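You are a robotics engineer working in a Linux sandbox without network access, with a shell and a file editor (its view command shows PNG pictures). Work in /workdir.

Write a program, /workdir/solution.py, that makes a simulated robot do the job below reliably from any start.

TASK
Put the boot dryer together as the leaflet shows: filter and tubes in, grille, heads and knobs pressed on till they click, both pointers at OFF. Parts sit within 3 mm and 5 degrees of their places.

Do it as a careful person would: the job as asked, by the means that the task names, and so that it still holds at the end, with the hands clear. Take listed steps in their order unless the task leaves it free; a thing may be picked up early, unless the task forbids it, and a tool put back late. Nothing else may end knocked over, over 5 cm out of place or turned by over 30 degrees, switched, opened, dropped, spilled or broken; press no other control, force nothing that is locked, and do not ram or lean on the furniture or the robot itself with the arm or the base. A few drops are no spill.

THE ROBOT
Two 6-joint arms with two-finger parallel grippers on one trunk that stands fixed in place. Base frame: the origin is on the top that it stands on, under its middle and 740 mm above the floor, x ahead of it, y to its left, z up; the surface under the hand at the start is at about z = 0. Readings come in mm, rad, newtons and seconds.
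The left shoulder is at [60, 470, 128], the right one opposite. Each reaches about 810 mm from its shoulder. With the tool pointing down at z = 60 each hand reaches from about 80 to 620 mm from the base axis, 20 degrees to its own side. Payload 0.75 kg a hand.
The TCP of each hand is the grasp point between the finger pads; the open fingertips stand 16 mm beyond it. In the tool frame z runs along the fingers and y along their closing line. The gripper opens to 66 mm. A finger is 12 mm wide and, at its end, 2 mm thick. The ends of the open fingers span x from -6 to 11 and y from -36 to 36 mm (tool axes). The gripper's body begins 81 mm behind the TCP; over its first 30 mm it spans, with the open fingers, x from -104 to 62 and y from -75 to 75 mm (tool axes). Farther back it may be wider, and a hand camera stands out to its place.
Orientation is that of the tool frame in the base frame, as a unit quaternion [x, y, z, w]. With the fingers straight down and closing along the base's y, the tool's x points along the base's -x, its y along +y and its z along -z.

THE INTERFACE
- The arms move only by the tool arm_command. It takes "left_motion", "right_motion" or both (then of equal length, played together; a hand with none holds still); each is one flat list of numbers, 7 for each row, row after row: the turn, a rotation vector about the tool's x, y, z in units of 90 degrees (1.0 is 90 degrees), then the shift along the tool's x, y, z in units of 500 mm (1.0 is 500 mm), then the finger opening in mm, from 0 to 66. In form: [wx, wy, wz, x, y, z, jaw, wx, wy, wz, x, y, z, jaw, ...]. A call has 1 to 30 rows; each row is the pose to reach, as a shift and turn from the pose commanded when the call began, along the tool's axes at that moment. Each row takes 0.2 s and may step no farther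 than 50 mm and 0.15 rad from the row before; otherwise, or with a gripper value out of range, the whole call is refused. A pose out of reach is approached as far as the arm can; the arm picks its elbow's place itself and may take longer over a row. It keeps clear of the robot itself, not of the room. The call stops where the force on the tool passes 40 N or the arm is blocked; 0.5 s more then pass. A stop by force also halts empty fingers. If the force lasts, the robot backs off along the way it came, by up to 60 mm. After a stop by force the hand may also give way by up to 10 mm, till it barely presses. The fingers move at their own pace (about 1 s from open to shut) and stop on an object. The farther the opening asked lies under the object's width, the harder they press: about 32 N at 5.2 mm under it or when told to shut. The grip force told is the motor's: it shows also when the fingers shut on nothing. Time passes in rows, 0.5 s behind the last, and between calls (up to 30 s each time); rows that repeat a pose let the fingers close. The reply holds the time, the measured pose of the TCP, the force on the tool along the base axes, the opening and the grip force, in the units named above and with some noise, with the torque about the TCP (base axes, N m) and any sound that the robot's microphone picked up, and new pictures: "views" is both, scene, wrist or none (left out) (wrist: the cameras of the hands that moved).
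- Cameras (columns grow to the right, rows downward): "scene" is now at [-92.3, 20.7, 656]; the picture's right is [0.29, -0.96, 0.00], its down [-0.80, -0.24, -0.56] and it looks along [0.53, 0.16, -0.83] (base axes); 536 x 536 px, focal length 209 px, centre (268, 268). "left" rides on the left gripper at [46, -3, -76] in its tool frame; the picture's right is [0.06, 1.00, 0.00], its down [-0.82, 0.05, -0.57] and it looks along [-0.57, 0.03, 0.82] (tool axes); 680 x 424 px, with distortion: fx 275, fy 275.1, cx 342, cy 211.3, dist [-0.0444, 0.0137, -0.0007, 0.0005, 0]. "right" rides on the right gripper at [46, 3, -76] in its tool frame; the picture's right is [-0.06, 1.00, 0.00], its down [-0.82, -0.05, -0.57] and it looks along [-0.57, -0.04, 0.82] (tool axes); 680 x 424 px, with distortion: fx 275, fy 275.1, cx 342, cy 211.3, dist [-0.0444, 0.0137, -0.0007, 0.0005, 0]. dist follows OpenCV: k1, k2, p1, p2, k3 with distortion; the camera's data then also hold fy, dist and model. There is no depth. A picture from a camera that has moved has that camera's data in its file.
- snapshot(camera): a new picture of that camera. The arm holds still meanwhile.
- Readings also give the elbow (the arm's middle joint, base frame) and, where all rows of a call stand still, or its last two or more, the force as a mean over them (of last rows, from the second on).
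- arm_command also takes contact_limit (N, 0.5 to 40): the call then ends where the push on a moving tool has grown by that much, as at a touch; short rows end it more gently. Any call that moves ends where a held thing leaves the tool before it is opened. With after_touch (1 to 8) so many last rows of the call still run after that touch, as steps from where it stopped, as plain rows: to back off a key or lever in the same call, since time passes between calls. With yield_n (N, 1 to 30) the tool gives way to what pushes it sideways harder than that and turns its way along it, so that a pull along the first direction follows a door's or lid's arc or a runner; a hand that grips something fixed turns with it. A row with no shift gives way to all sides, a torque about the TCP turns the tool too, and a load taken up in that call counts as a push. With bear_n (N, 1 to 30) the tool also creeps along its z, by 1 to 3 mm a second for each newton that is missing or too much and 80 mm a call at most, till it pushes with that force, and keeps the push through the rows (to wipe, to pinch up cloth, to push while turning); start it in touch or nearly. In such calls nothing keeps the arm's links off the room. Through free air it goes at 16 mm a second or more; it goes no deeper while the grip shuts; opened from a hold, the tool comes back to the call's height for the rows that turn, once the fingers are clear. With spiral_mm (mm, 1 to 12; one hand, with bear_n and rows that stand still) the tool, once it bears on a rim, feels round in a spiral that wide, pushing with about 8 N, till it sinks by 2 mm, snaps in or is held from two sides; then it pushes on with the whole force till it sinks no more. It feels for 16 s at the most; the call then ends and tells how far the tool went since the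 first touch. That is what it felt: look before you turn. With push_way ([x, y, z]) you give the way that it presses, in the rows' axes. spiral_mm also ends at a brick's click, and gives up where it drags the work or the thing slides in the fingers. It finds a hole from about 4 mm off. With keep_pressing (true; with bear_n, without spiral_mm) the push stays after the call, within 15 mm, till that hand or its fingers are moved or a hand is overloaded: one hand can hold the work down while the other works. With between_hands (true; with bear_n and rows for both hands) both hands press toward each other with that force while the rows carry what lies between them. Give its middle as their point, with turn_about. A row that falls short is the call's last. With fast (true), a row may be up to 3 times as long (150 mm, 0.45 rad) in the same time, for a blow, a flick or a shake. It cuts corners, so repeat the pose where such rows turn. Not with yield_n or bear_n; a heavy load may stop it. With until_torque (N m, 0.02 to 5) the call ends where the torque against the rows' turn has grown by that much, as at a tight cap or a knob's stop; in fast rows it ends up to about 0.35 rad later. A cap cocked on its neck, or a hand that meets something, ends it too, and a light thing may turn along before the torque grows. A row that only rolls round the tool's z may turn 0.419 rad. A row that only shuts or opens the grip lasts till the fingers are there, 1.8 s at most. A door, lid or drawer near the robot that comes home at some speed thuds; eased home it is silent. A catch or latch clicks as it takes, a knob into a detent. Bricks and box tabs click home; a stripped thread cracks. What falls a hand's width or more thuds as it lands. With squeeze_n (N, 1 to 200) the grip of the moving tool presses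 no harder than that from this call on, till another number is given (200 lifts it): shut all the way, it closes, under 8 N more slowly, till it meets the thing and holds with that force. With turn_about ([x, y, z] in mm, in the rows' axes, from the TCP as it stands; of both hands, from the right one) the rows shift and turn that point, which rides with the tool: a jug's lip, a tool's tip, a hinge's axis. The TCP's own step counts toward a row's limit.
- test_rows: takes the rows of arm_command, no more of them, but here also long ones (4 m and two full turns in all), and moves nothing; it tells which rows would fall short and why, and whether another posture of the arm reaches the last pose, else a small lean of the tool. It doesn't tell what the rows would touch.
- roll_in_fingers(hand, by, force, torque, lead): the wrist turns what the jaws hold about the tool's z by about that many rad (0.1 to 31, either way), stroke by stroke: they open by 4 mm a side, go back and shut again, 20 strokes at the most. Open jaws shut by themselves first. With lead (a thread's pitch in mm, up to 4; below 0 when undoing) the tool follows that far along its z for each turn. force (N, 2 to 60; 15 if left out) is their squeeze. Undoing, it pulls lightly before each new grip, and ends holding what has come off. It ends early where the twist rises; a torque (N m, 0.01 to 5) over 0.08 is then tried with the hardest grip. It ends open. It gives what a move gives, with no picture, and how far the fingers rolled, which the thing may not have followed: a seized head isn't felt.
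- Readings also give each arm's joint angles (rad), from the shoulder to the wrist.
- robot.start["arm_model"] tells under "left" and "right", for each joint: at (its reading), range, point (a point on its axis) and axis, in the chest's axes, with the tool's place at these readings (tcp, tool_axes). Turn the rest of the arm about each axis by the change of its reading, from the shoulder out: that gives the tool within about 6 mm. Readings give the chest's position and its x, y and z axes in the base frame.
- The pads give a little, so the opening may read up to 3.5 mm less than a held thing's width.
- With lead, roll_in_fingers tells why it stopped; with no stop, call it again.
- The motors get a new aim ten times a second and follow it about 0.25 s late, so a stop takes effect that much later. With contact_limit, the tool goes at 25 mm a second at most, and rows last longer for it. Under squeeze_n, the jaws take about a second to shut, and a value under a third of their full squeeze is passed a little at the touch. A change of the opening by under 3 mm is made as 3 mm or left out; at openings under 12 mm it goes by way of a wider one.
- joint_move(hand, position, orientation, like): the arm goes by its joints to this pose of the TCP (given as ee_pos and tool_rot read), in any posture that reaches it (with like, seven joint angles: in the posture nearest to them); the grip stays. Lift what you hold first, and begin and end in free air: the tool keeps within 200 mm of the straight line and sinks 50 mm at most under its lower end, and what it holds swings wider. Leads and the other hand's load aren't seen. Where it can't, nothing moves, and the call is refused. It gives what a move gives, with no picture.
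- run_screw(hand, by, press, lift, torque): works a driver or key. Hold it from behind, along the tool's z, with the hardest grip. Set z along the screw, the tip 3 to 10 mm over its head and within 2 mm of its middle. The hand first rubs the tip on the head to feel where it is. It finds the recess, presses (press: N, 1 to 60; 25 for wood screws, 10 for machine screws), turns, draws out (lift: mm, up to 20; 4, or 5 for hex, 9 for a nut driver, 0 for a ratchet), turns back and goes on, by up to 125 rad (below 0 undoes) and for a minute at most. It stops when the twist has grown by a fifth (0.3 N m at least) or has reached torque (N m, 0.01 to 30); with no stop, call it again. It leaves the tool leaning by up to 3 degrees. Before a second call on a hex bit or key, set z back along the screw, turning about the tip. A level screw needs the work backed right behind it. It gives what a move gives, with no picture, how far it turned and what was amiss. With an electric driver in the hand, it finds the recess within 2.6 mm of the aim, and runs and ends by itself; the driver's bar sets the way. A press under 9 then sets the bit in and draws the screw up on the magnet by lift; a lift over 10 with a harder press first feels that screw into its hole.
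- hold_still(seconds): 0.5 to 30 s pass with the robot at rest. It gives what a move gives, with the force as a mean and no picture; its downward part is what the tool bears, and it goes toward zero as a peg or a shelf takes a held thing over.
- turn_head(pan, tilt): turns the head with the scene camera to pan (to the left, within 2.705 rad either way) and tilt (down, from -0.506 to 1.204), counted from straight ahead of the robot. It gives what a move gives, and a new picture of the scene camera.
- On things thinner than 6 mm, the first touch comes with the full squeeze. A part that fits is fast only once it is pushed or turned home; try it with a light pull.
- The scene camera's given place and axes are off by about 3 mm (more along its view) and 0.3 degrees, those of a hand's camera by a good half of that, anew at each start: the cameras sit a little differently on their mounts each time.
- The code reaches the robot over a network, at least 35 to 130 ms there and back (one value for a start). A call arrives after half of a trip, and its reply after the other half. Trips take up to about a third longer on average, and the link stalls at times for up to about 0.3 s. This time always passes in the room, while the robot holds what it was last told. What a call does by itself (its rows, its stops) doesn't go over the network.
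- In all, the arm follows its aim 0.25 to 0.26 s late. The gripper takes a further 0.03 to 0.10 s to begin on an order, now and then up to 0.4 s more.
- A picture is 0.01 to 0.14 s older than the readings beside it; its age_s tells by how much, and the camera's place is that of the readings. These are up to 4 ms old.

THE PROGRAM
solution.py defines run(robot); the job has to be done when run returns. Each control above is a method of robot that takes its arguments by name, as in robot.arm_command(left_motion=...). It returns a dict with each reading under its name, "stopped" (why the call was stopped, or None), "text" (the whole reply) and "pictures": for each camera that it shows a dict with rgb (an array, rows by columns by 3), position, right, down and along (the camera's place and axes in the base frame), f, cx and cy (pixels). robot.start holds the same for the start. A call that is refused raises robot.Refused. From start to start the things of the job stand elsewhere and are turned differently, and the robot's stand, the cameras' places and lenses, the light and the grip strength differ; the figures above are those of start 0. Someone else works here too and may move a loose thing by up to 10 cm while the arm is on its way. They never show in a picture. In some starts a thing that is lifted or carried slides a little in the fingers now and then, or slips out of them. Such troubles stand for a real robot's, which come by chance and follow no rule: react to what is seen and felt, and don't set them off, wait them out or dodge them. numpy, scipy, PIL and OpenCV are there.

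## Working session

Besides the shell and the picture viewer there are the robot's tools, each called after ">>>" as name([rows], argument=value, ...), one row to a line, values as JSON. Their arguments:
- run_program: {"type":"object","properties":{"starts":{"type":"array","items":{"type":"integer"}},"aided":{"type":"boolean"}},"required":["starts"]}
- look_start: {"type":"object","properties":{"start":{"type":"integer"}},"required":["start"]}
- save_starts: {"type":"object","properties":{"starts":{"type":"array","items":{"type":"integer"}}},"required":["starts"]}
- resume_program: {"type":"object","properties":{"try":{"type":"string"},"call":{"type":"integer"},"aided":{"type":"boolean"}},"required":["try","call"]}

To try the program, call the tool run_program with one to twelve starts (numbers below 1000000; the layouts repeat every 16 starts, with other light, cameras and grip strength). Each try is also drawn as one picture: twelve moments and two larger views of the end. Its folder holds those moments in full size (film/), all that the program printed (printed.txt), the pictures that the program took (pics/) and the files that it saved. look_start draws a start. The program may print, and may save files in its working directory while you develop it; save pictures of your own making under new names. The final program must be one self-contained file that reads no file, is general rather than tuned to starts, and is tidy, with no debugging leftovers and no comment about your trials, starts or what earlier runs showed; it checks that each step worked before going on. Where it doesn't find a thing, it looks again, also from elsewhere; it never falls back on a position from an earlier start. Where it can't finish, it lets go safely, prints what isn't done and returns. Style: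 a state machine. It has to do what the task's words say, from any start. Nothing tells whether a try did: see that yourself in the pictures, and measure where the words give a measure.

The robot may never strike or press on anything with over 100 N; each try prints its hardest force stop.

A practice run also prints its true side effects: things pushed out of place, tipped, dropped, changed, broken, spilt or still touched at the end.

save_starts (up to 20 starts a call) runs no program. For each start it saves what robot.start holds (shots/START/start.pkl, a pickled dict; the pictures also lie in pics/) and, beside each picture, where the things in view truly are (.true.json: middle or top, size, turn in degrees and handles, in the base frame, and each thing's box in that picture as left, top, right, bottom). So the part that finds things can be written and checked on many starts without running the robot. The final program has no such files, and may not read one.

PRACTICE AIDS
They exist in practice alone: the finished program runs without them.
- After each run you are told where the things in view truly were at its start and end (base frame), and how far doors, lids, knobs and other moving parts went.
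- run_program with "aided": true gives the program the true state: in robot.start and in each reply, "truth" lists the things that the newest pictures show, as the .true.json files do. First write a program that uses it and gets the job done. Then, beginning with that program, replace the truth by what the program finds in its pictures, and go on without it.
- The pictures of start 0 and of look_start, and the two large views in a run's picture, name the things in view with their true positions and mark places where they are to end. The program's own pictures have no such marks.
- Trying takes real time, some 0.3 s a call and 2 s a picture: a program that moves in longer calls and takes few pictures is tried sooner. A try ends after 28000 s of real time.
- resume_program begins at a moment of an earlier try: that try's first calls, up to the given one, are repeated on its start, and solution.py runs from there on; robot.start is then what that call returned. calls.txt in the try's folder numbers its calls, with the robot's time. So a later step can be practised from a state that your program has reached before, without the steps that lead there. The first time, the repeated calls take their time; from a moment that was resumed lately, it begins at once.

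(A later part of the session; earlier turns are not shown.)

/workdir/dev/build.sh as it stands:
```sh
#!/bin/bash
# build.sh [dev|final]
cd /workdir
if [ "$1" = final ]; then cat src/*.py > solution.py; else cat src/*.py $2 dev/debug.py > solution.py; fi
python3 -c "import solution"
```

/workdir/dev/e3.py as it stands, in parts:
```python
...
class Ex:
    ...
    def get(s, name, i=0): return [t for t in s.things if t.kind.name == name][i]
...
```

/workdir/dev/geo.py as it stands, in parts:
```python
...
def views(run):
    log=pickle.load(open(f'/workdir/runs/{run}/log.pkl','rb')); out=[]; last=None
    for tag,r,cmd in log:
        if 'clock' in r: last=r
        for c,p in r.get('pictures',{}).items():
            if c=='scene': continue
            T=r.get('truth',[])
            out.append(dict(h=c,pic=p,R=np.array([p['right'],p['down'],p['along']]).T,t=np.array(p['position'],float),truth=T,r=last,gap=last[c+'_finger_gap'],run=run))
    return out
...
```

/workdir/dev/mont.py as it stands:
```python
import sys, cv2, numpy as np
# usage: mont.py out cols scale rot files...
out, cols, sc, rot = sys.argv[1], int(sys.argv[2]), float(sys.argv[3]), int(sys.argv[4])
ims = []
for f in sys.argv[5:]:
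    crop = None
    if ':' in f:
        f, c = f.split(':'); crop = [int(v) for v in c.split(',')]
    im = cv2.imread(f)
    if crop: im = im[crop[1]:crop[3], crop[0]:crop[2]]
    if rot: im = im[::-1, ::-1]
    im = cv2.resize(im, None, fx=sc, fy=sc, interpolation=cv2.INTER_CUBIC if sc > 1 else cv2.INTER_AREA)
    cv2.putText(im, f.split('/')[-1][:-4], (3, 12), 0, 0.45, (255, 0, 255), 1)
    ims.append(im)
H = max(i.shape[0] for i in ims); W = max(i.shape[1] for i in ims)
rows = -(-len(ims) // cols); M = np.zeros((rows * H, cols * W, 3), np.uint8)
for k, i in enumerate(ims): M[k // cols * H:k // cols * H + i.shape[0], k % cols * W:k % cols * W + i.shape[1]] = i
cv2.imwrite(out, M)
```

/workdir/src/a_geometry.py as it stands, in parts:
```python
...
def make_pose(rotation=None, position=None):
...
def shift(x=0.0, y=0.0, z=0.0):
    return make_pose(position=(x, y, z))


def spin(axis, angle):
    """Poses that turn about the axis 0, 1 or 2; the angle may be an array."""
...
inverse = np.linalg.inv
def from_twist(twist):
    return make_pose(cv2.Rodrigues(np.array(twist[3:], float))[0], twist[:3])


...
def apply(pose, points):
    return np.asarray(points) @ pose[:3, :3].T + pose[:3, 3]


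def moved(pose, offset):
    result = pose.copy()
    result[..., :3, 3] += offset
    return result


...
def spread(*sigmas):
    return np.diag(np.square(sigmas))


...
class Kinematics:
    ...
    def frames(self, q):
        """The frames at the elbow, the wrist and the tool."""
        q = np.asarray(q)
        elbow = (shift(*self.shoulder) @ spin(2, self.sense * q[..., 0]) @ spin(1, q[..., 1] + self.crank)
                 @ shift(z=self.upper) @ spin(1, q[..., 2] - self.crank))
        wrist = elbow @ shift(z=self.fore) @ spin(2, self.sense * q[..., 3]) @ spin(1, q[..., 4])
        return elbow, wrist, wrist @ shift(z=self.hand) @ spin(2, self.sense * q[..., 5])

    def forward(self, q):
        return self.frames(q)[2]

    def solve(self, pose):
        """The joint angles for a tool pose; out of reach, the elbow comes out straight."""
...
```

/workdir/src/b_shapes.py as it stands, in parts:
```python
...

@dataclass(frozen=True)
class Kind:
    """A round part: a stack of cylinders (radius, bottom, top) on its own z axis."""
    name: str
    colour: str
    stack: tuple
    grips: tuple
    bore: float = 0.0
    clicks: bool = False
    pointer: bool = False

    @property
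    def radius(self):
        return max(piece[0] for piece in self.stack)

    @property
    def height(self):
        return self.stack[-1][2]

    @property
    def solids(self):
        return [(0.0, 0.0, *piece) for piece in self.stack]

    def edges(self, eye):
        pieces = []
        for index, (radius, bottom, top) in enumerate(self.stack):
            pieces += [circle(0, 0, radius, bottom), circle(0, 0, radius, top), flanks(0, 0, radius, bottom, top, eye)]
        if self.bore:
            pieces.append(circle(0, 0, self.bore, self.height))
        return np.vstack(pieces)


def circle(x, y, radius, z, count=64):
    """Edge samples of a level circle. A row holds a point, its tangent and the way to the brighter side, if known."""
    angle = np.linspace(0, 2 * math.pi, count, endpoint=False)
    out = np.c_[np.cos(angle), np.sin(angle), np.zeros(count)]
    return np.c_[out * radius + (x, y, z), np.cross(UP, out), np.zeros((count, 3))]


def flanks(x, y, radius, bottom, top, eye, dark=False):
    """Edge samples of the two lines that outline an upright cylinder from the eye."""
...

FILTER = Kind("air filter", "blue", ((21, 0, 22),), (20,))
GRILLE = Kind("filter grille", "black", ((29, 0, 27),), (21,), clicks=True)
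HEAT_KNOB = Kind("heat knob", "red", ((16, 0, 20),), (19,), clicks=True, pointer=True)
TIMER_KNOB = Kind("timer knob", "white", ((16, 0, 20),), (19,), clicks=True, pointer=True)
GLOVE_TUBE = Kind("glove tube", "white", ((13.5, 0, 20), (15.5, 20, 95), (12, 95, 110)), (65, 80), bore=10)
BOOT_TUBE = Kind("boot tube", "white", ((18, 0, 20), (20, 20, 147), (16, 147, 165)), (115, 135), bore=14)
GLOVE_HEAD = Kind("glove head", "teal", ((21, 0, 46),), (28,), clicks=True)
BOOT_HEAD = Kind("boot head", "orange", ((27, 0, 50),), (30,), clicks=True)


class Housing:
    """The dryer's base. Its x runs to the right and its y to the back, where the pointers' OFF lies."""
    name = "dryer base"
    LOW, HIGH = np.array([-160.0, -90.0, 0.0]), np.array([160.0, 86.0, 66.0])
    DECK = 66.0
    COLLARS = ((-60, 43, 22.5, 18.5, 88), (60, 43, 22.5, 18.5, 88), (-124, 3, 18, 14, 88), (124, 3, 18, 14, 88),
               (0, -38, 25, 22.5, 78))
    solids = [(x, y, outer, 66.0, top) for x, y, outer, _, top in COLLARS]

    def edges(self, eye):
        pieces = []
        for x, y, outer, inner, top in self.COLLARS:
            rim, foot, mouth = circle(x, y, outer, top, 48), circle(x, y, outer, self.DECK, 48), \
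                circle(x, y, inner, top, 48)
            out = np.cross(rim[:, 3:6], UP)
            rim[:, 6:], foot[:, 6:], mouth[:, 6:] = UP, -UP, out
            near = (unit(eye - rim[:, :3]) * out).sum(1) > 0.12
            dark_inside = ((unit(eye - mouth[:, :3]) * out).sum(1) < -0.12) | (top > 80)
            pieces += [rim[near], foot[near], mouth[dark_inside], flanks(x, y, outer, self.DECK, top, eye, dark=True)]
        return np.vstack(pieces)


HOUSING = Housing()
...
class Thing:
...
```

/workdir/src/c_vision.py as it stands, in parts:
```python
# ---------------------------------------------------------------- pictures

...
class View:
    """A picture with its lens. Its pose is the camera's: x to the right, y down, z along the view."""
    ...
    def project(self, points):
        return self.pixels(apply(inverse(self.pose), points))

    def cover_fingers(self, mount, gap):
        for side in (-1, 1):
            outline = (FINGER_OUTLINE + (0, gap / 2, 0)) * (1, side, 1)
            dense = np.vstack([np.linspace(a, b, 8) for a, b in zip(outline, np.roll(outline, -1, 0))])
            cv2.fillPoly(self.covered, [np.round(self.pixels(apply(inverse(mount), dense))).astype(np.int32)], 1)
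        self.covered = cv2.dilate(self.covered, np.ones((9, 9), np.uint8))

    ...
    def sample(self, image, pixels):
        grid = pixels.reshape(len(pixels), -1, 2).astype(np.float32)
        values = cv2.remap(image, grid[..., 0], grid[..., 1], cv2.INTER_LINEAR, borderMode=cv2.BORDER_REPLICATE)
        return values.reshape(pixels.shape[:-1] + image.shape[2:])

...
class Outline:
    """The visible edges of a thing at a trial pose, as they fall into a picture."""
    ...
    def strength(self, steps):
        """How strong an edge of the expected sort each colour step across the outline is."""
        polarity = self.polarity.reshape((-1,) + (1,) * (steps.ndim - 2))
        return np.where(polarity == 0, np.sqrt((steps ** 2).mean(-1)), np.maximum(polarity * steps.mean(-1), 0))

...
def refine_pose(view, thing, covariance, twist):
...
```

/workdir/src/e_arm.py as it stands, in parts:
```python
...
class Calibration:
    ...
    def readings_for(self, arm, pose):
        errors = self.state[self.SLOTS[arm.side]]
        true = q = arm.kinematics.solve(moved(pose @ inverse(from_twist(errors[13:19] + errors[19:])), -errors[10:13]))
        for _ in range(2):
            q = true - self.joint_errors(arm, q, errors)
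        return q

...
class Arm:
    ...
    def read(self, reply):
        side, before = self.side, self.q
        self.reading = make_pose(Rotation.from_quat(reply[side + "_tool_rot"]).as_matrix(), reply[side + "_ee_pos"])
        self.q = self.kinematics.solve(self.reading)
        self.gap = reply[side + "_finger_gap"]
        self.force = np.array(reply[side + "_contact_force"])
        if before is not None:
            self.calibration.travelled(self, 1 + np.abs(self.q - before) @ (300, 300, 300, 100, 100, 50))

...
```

```bash
cd /workdir; F=runs/006_start12/fit; ls $F | tr '\n' ' '; python3 dev/mont.py /tmp/a.png 3 1 1 $F/0067_glovetube.jpg:440,0,920,700 $F/0069_glovetube.jpg:440,0,920,700 $F/0078_boottube.jpg:440,0,920,700 $F/0023_heatknob.jpg:440,0,920,700 $F/0058_airfilter.jpg:440,0,920,700 $F/0045_dryerbase.jpg:440,0,920,700
```

```text
0002_dryerbase.jpg 0004_dryerbase.jpg 0006_dryerbase.jpg 0008_timerknob.jpg 0010_timerknob.jpg 0011_timerknob.jpg 0014_glovehead.jpg 0016_glovehead.jpg 0018_glovehead.jpg 0021_heatknob.jpg 0023_heatknob.jpg 0024_heatknob.jpg 0027_filtergrille.jpg 0029_filtergrille.jpg 0031_filtergrille.jpg 0035_dryerbase.jpg 0037_dryerbase.jpg 0039_dryerbase.jpg 0042_dryerbase.jpg 0045_dryerbase.jpg 0048_dryerbase.jpg 0051_boothead.jpg 0053_boothead.jpg 0056_airfilter.jpg 0058_airfilter.jpg 0062_glovetube.jpg 0065_glovetube.jpg 0067_glovetube.jpg 0069_glovetube.jpg 0072_boottube.jpg 0074_boottube.jpg 0076_boottube.jpg 0078_boottube.jpg 
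```

View /tmp/a.png

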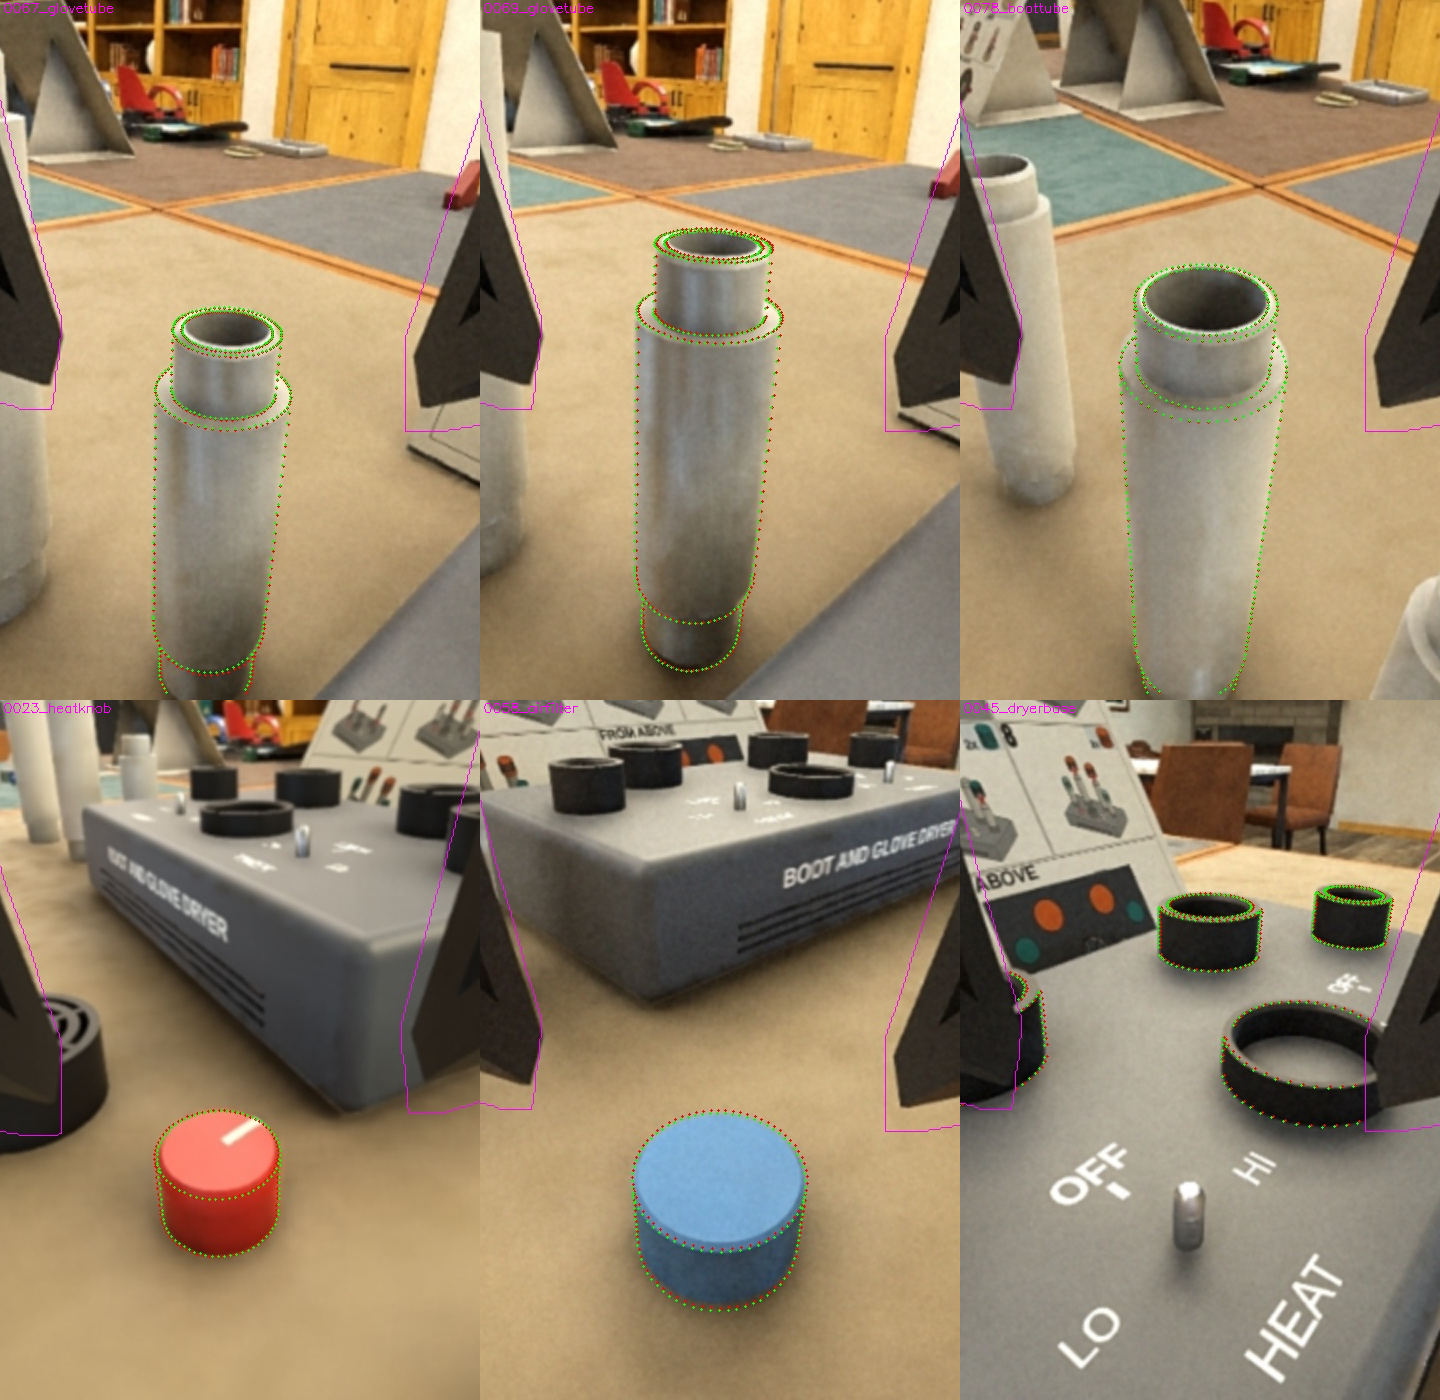

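```bash
cd /workdir; cat > dev/load.py <<'EOF'
import sys, pickle, glob, os, importlib.util, numpy as np, cv2
np.set_printoptions(precision=2, suppress=True, linewidth=200)
def core():
    src = ''.join(open(f).read() for f in sorted(glob.glob('/workdir/src/*.py')))
    open('/tmp/core.py', 'w').write(src)
    spec = importlib.util.spec_from_file_location('core', '/tmp/core.py'); m = importlib.util.module_from_spec(spec); sys.modules['core'] = m; spec.loader.exec_module(m); return m
class Run:
    def __init__(s, name):
        s.dir = glob.glob(f'/workdir/runs/{name}*')[0] if not os.path.isdir(f'/workdir/runs/{name}') else f'/workdir/runs/{name}'
        s.log, s.fits = pickle.load(open(s.dir + '/log.pkl', 'rb')); s.files = {}
        left = {c: sorted(glob.glob(f'{s.dir}/pics/*_{c}.png'), key=lambda f: int(os.path.basename(f).split('_')[0])) for c in ('left', 'right', 'scene')}
        for n, (name, kw, r) in enumerate(s.log):
            for c in r.get('pictures', {}):
                if left[c]: s.files[n, c] = left[c].pop(0)
    def picture(s, n, c=None):
        P = s.log[n][2]['pictures']; c = c or list(P)[0]
        rgb = cv2.imread(s.files[n, c])[..., ::-1]
        assert int(rgb[::7, ::7].astype(int).sum()) == P[c]['rgb'], (n, c, s.files[n, c])
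        return c, {**P[c], 'rgb': rgb}
    def reply(s, n):
        while 'clock' not in s.log[n][2]: n -= 1
        return s.log[n][2]
    def view(s, m, n, pose=None):
        c, p = s.picture(n); v = m.View(p)
        if c != 'scene':
            st = s.log[0][2]; T = m.make_pose(m.Rotation.from_quat(st[c + '_tool_rot']).as_matrix(), st[c + '_ee_pos'])
            v.mount = m.inverse(T) @ m.View(s.picture(0, c)[1]).pose; v.gap = s.reply(n)[c + '_finger_gap']; v.cover_fingers(v.mount, v.gap)
        if pose is not None: v.pose = pose
        return v
EOF
python3 - <<'EOF'
import sys; sys.path.insert(0,'/workdir/dev')
from load import *
m=core(); R=Run('006_start12'); ims=[]
def crop(n,P,w=22,sc=9):
    f=[f for f in R.fits if f[0]==n][0]; v=R.view(m,n,f[4]); T=f[2]@m.from_twist(f[6]['twist'])
    u=np.round(v.project(m.apply(T,P))).astype(int); rgb=np.pad(R.picture(n)[1]['rgb'],((99,99),(99,99),(0,0)))
    c=rgb[u[1]+99-w:u[1]+99+w,u[0]+99-w:u[0]+99+w][::-1,::-1,::-1]
    ims.append(cv2.resize(c,(396,396),interpolation=cv2.INTER_CUBIC))
for n in (42,45,48): crop(n,(-68,-48,74),28)
crop(4,(68,-48,74),22)
crop(10,(0,0,10),42); crop(18,(0,0,25),80); crop(31,(0,0,15),85); crop(53,(0,0,25),85)
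cv2.imwrite('/tmp/a.png',np.vstack([np.hstack(ims[:4]),np.hstack(ims[4:])]))
EOF
```

```text
(no output)
```

View /tmp/a.png

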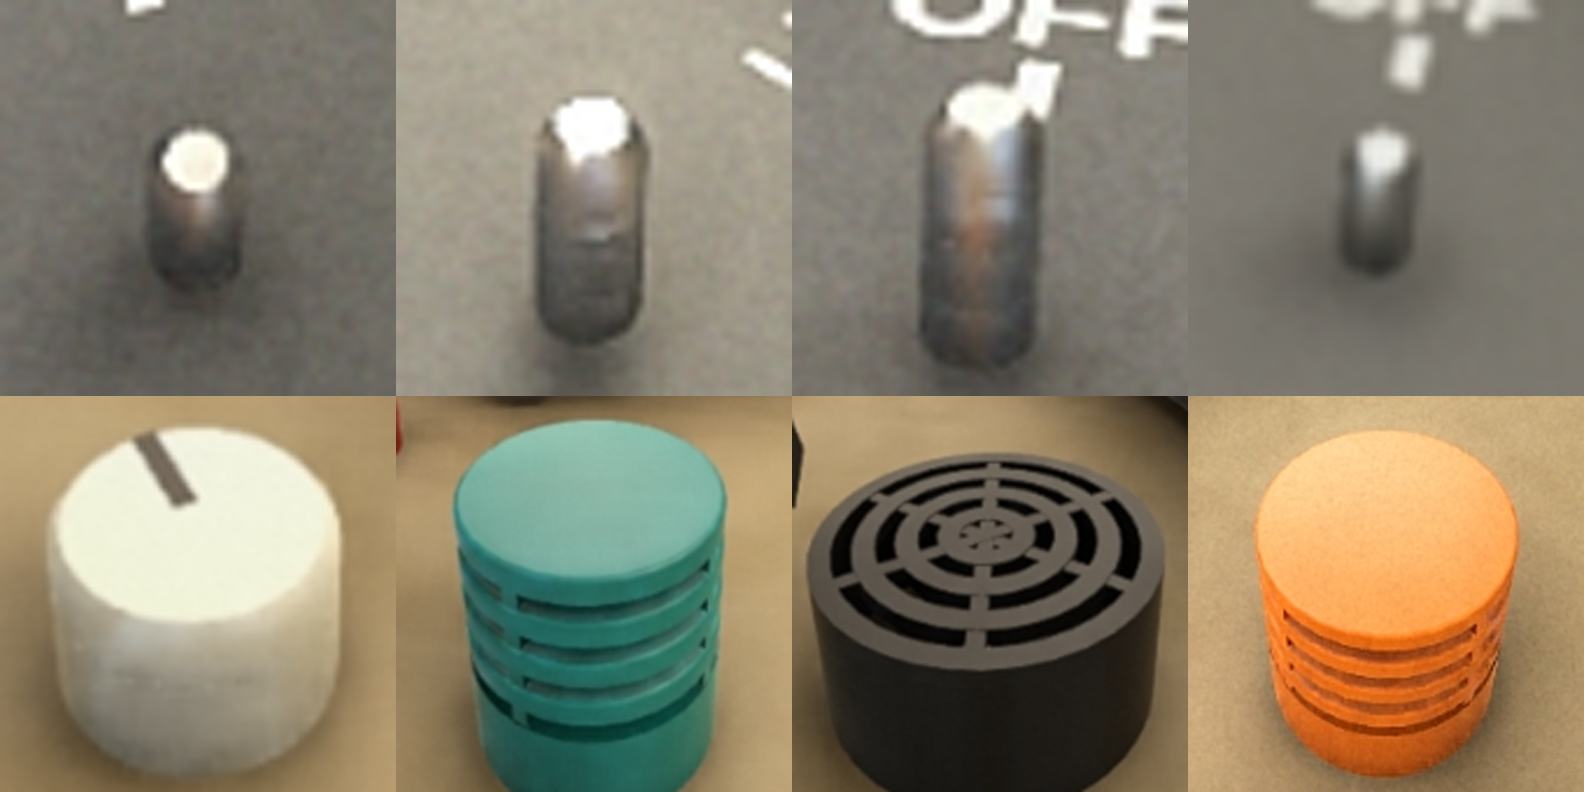

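```bash
cd /workdir; python3 - <<'EOF'
s=open('src/b_shapes.py').read()
a=s.index('@dataclass(frozen=True)'); b=s.index('def circle(')
s=s[:a]+'''@dataclass(frozen=True)
class Kind:
    """A round part. Its profile lists the corners (radius, z) of its outer wall from the bottom up."""
    name: str
    colour: str
    profile: tuple
    grips: tuple
    bore: float = 0.0
    clicks: bool = False
    pointer: bool = False

    @property
    def radius(self):
        return max(radius for radius, _ in self.profile)

    @property
    def height(self):
        return self.profile[-1][1]

    @property
    def solids(self):
        """The upright cylinders (x, y, radius, bottom, top) that fill the part."""
        return [(0.0, 0.0, min(below, above), bottom, top)
                for (below, bottom), (above, top) in zip(self.profile, self.profile[1:]) if top > bottom]

    def edges(self, eye):
        pieces = [circle(0, 0, radius, z) for radius, z in self.profile]
        pieces += [flanks(*solid, eye) for solid in self.solids]
        if self.bore:
            pieces.append(circle(0, 0, self.bore, self.height))
        return np.vstack(pieces)


'''+s[b:]
a=s.index('FILTER = '); b=s.index('class Housing')
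s=s[:a]+'''KNOB = ((16, 0), (16, 18.5), (14.8, 20))
FILTER = Kind("air filter", "blue", ((21, 0), (21, 20.5), (19.5, 22)), (20,))
GRILLE = Kind("filter grille", "black", ((29, 0), (29, 27)), (21,), clicks=True)
HEAT_KNOB = Kind("heat knob", "red", KNOB, (19,), clicks=True, pointer=True)
TIMER_KNOB = Kind("timer knob", "white", KNOB, (19,), clicks=True, pointer=True)
GLOVE_TUBE = Kind("glove tube", "white", ((13, 0), (13, 20), (15.5, 20), (15.5, 95), (11.5, 95), (11.5, 109), (10.5, 110)),
                  (65, 80), bore=9)
BOOT_TUBE = Kind("boot tube", "white", ((17.5, 0), (17.5, 20), (20, 20), (20, 149), (16, 149), (16, 164), (15, 165)),
                 (115, 135), bore=13.5)
GLOVE_HEAD = Kind("glove head", "teal", ((21, 0), (21, 45), (20, 46)), (28,), clicks=True)
BOOT_HEAD = Kind("boot head", "orange", ((27, 0), (27, 49), (26, 50)), (30,), clicks=True)


'''+s[b:]
open('src/b_shapes.py','w').write(s)
EOF
cat > dev/shapefit.py <<'EOF'
from load import *
import dataclasses
m=core(); runs=[Run(a) for a in sys.argv[1:]]
K={k.name:k for k in vars(m).values() if isinstance(k,m.Kind)}
def tube(r,H): return lambda p: dict(profile=((p[0],0),(p[0],p[1]),(r,p[1]),(r,p[2]),(p[3],p[2]),(p[3],H-p[4]),(p[3]-p[5],H)),bore=p[6])
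def cap(r,H): return lambda p: dict(profile=((r-p[2],0),(r,H-p[0]),(r-p[1],H)) if 0 else ((r,p[2]),(r,H-p[0]),(r-p[1],H)))
M={'air filter':(cap(21,22),[1.5,1.5,0]),'filter grille':(lambda p:dict(profile=((29,p[0]),(29,27))),[0]),'heat knob':(cap(16,20),[1.5,1.2,0]),'timer knob':(cap(16,20),[1.5,1.2,0]),
   'glove head':(cap(21,46),[1,1,0]),'boot head':(cap(27,50),[1,1,0]),'glove tube':(tube(15.5,110),[13,20,95,11.5,1,1,9]),'boot tube':(tube(20,165),[17.5,20,149,16,1,1,13.5])}
for name,(f,p) in M.items():
    p=np.array(p,float); D=[]
    for R in runs:
        for n,nm,T,C,vp,bl,fit in R.fits:
            if nm==name and fit and fit['matched']>.5:
                v=R.view(m,n,vp); v.blockers=[m.Thing(K.get(a,m.HOUSING),b) for a,b in bl if a in K or a=='dryer base']
                if np.linalg.norm(vp[:3,3]-m.apply(T,(0,0,K[name].height/2)))<220: D.append([v,T@m.from_twist(fit['twist']),np.zeros(6)])
    D=D[::max(1,len(D)//10)]
    if not D: continue
    C=m.spread(1,1,1,.01,.01,.001)
    def score(p,refit=False):
        k=dataclasses.replace(K[name],**f(p)); tot=0
        for d in D:
            v,T,tw=d
            if refit:
                r=m.refine_pose(v,m.Thing(k,T),C,tw); d[2]=tw=r.twist if r else tw
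            o=m.Outline(v,m.Thing(k,T),T@m.from_twist(tw))
            st=o.strength(v.sample(v.rgb,o.pixels+.5*o.normal)-v.sample(v.rgb,o.pixels-.5*o.normal)); tot+=np.sqrt(st).mean()
        return tot/len(D)
    for it in range(4):
        score(p,True)
        for i in range(len(p)):
            ds=np.arange(-1,1.01,.2)*(1.5 if it<2 else .5); sc=[score(p+np.eye(len(p))[i]*d) for d in ds]; p[i]+=ds[np.argmax(sc)]
    print(name,len(D),p,'%.2f'%score(p))
EOF
cd dev; time python3 shapefit.py 006_start12
```

```text
air filter 2 [1.7 1.2 1.2] 4.29
filter grille 3 [-0.] 3.93
heat knob 3 [ 1.   1.2 -1.5] 3.97
timer knob 3 [ 1.   1.1 -1.2] 4.38
glove head 3 [-0.   0.1 -0.6] 4.06
boot head 2 [-0.3  0.1  0.1] 4.17
glove tube 3 [12.8 20.5 94.3 11.5  1.5  2.3  9.3] 4.72
boot tube 3 [ 17.2  17.1 149.   14.4   0.5   0.8  13.6] 5.45
real	0m15.260s
user	0m15.338s
sys	0m0.080s
```

```bash
cd /workdir
python3 - <<'EOF'
import sys; sys.path.insert(0,'/workdir/dev')
from load import *
import json
m=core()
for i,uv in ((3,[(1175-804,941-804),(1379-804,981-804)]),(4,[(433,122)]),(5,[(1212-804,128)]),(6,[(392,1010-804)])):
    s=pickle.load(open(f'shots/{i}/start.pkl','rb')); v=m.View(s['pictures']['scene'])
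    o=[o for o in json.load(open(f'shots/{i}/pics/000_scene.true.json'))['things'] if o['name']=='leaflet'][0]
    T=m.shift(*o['centre'][:2])@m.spin(2,o['yaw']*m.DEG)
    for u in uv:
        d=v.pose[:3,:3]@np.r_[((np.array(u)+.5)/1.5-.5-v.centre)/v.focal,1]; P=v.pose[:3,3]+d*(265-v.pose[2,3])/d[2]; print(i,m.apply(m.inverse(T),P))
EOF
cat > src/f_plan.py <<'EOF'
# ---------------------------------------------------------------- planning

PAD = 8.0
POST = (np.array([0.0, 0.0, 0.0]), np.array([-160.0, 0.0, 640.0]), 28.0)


def hand_balls(gap):
    """Balls (x, y, z, radius) that cover the hand. The camera guides the fingertips, so they need less room."""
    finger = [(x, gap / 2 + y, z, radius) for y, z, radius, xs in (
        (1, 15, -3, (-5, 10)), (4, 2, -1, (-5, 9)), (8, -14, 5, (-7, 9)), (14, -32, 13, (-8, 10)),
        (22, -55, 21, (-4, 4))) for x in xs]
    body = [(x, y, -96, 15) for x in (-50, -18, 15, 47) for y in (-60, -30, 0, 30, 60)]
    body += [(-89, y, -96, 15) for y in (-30, 0, 30)] + [(46, 0, -84, 14)]
    wrist = [(0, 0, -135, 48), (-60, 0, -135, 40), (0, 0, -190, 50)]
    return np.array(finger + [(x, -y, z, radius) for x, y, z, radius in finger] + body + wrist, float)


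def part_balls(kind, pose):
    angles = np.arange(8) * math.pi / 4
    heights = np.linspace(3, kind.height - 3, 2 + int(kind.height // 35))
    points = [((kind.radius - 3) * math.cos(a), (kind.radius - 3) * math.sin(a), z) for a in angles for z in heights]
    return np.c_[apply(pose, points), np.full(len(points), 4.0)]


def box_distance(excess):
    return np.linalg.norm(np.maximum(excess, 0), axis=-1) + np.minimum(excess.max(-1), 0)


def cylinder_distance(points, x, y, radius, bottom, top):
    return box_distance(np.stack([np.hypot(points[..., 0] - x, points[..., 1] - y) - radius,
                                  np.abs(points[..., 2] - (bottom + top) / 2) - (top - bottom) / 2], -1))


def rod_distance(points, start, end, radius):
    axis = end - start
    share = np.clip(((points - start) * axis).sum(-1) / (axis ** 2).sum(-1), 0, 1)
    return np.linalg.norm(points - start - share[..., None] * axis, axis=-1) - radius


def thing_distance(points, thing):
    own = apply(inverse(thing.pose), points)
    if thing.kind is LEAFLET:
        return LEAFLET.distance(own)
    if thing.kind is HOUSING:
        box = box_distance(np.abs(own - (HOUSING.LOW + HOUSING.HIGH) / 2) - (HOUSING.HIGH - HOUSING.LOW) / 2)
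        return np.min([box] + [cylinder_distance(own, *solid) for solid in HOUSING.solids + HOUSING.SHAFTS], 0)
    return cylinder_distance(own, 0, 0, thing.kind.radius, 0, thing.kind.height)


@dataclass
class Grasp:
    """A way to hold a part (the tool's pose in the part's frame), and the tool's poses at both ends of the trip."""
    arm: object
    tool: np.ndarray
    pick: np.ndarray
    place: np.ndarray
    cost: float
    opening: float
    relay: bool = False


class Planner:
    """Finds grasps and routes that keep the arms clear of everything known. It works with true joint angles."""
    ROOM = 5.0

    def __init__(self, arms, things):
        self.arms, self.things = arms, things
        self.random = np.random.default_rng(0)

    def clearance(self, arm, q, gap, load=None, between=None, without=(), parked=False):
        """The least room round the arm for each of a stack of joint vectors.

        The load is a set of balls in the tool's frame; the thing named by between may lie between the fingers.
        """
        elbow, wrist, tool = arm.kinematics.frames(q)
        shoulder, elbow, wrist = arm.kinematics.shoulder, elbow[:, None, :3, 3], wrist[:, None, :3, 3]
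        balls = hand_balls(gap) if load is None else np.vstack([hand_balls(gap), load])
        hand = np.einsum("nij,kj->nki", tool[:, :3, :3], balls[:, :3]) + tool[:, None, :3, 3]
        shares = np.linspace(0.2, 1, 6)[:, None]
        points = np.concatenate([hand, shoulder + shares * (elbow - shoulder), wrist + shares * (elbow - wrist)], 1)
        radii = np.r_[balls[:, 3], np.full(12, 42.0)]

        room = np.minimum(points[..., 2], rod_distance(points, *POST))
        for thing in self.things:
            if thing not in without:
                distance = thing_distance(points, thing)
                if thing is between:
                    distance[:, :20] = np.inf
                room = np.minimum(room, distance)
        for other in self.arms:
            if other is not arm:
                joints = other.kinematics.frames(other.rest if parked else other.kinematics.solve(other.pose))
                corners = [other.kinematics.shoulder] + [frame[:3, 3] for frame in joints]
                for start, end, radius in zip(corners, corners[1:], (55, 55, 110)):
                    room = np.minimum(room, rod_distance(points, start, end, radius))
        own = np.min([cylinder_distance(hand, *shoulder[:2], 112, -10, 14), rod_distance(hand, shoulder, elbow, 45),
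                      cylinder_distance(hand, *shoulder[:2], 78, -10, 90)], 0)
        room[:, :len(balls)] = np.minimum(room[:, :len(balls)], own)
        return (room - radii).min(1)

    def rate(self, arm, tracks, gap, **options):
        """The cost of each track (a short run of tool poses); infinite where the arm can't follow it freely."""
        q = arm.kinematics.solve(tracks)
        margin = arm.kinematics.margin(q).min(1)
        good = (margin > 0) & (np.abs(np.diff(q, axis=1)).max((1, 2), initial=0) < 0.9)
        cost = np.full(len(tracks), np.inf)
        if good.any():
            q, margin = q[good], margin[good]
            room = self.clearance(arm, q.reshape(-1, 6), gap, parked=True, **options).reshape(len(q), -1).min(1)
            cost[good] = np.where(room > self.ROOM, 30 / np.clip(room, 1, 25) + 4 * np.maximum(0.3 - margin, 0)
                                  + 0.5 * np.abs(q[..., 3]).max(1) + 0.1 * np.abs(q[..., 5]).max(1), np.inf)
        return cost

    def route(self, arm, goal, gap, load=None, without=()):
        """Joint readings that lead to the tool pose with room to spare, or None."""
        start, end = arm.kinematics.solve(arm.pose), arm.kinematics.solve(goal)
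        ends = arm.kinematics.forward(np.array([start, end]))[:, :3, 3]
        snug = self.clearance(arm, np.array([start, end]), gap, load, without=without)

        def cost(first, last):
            reach = np.abs(last - first) @ (550, 550, 400, 150, 200, 100)
            q = np.linspace(first, last, 3 + int(reach / 25))
            away = np.linalg.norm(arm.kinematics.forward(q)[:, None, :3, 3] - ends, axis=-1)
            needed = np.minimum((snug - 4 + 0.25 * np.maximum(away - 15, 0)).min(1), 28)
            return reach + 150 if (self.clearance(arm, q, gap, load, without=without) > needed).all() else np.inf

        if cost(start, end) < np.inf:
            return [arm.calibration.readings_for(arm, goal)]
        exits, entries = [(0.0, start)], [(0.0, end)]
        for attempt in range(8):
            for anchor, found, other in ((start, exits, end), (end, entries, start)):
                for via in self.detours(arm, anchor, other, attempt):
                    found.append((cost(anchor, via), via))
                found[:] = sorted((item for item in found if item[0] < np.inf), key=lambda item: item[0])
            pairs = sorted(((a + b + np.abs(p - r) @ (550, 550, 400, 150, 200, 100), i, j)
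                            for i, (a, p) in enumerate(exits) for j, (b, r) in enumerate(entries)))
            tried = pairs[:40] + [pairs[k] for k in np.sort(self.random.choice(len(pairs), min(60, len(pairs)), False))]
            for _, i, j in tried:
                if cost(exits[i][1], entries[j][1]) < np.inf:
                    vias = [exits[i][1]] * (i > 0) + [entries[j][1]] * (j > 0) + [end]
                    return [arm.calibration.readings_for(arm, arm.kinematics.forward(via)) for via in vias]
        return None

    def detours(self, arm, anchor, other, attempt):
        """Postures above the anchor, straight up at first and then scattered."""
        pose = arm.kinematics.forward(anchor)
        if attempt == 0:
            vias = arm.kinematics.solve(np.array([moved(pose, (0, 0, rise)) for rise in (40, 80, 130, 190, 260)]))
        else:
            vias = anchor + self.random.uniform(0, 0.6, (14, 1)) * (other - anchor)
            vias += self.random.normal((0, -0.3, 0, 0, 0, 0), (0.1, 0.2, 0.25, 0.1, 0.2, 0.1), (14, 6)) \
                * (0.7 + 0.2 * attempt)
        return vias[arm.kinematics.margin(vias) > 0]


EOF
```

```text
3 [-209.68   42.92  265.  ]
3 [200.76  55.92 265.  ]
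4 [-205.64   55.19  265.  ]
5 [-211.54   62.89  265.  ]
6 [-208.06   62.87  265.  ]
```

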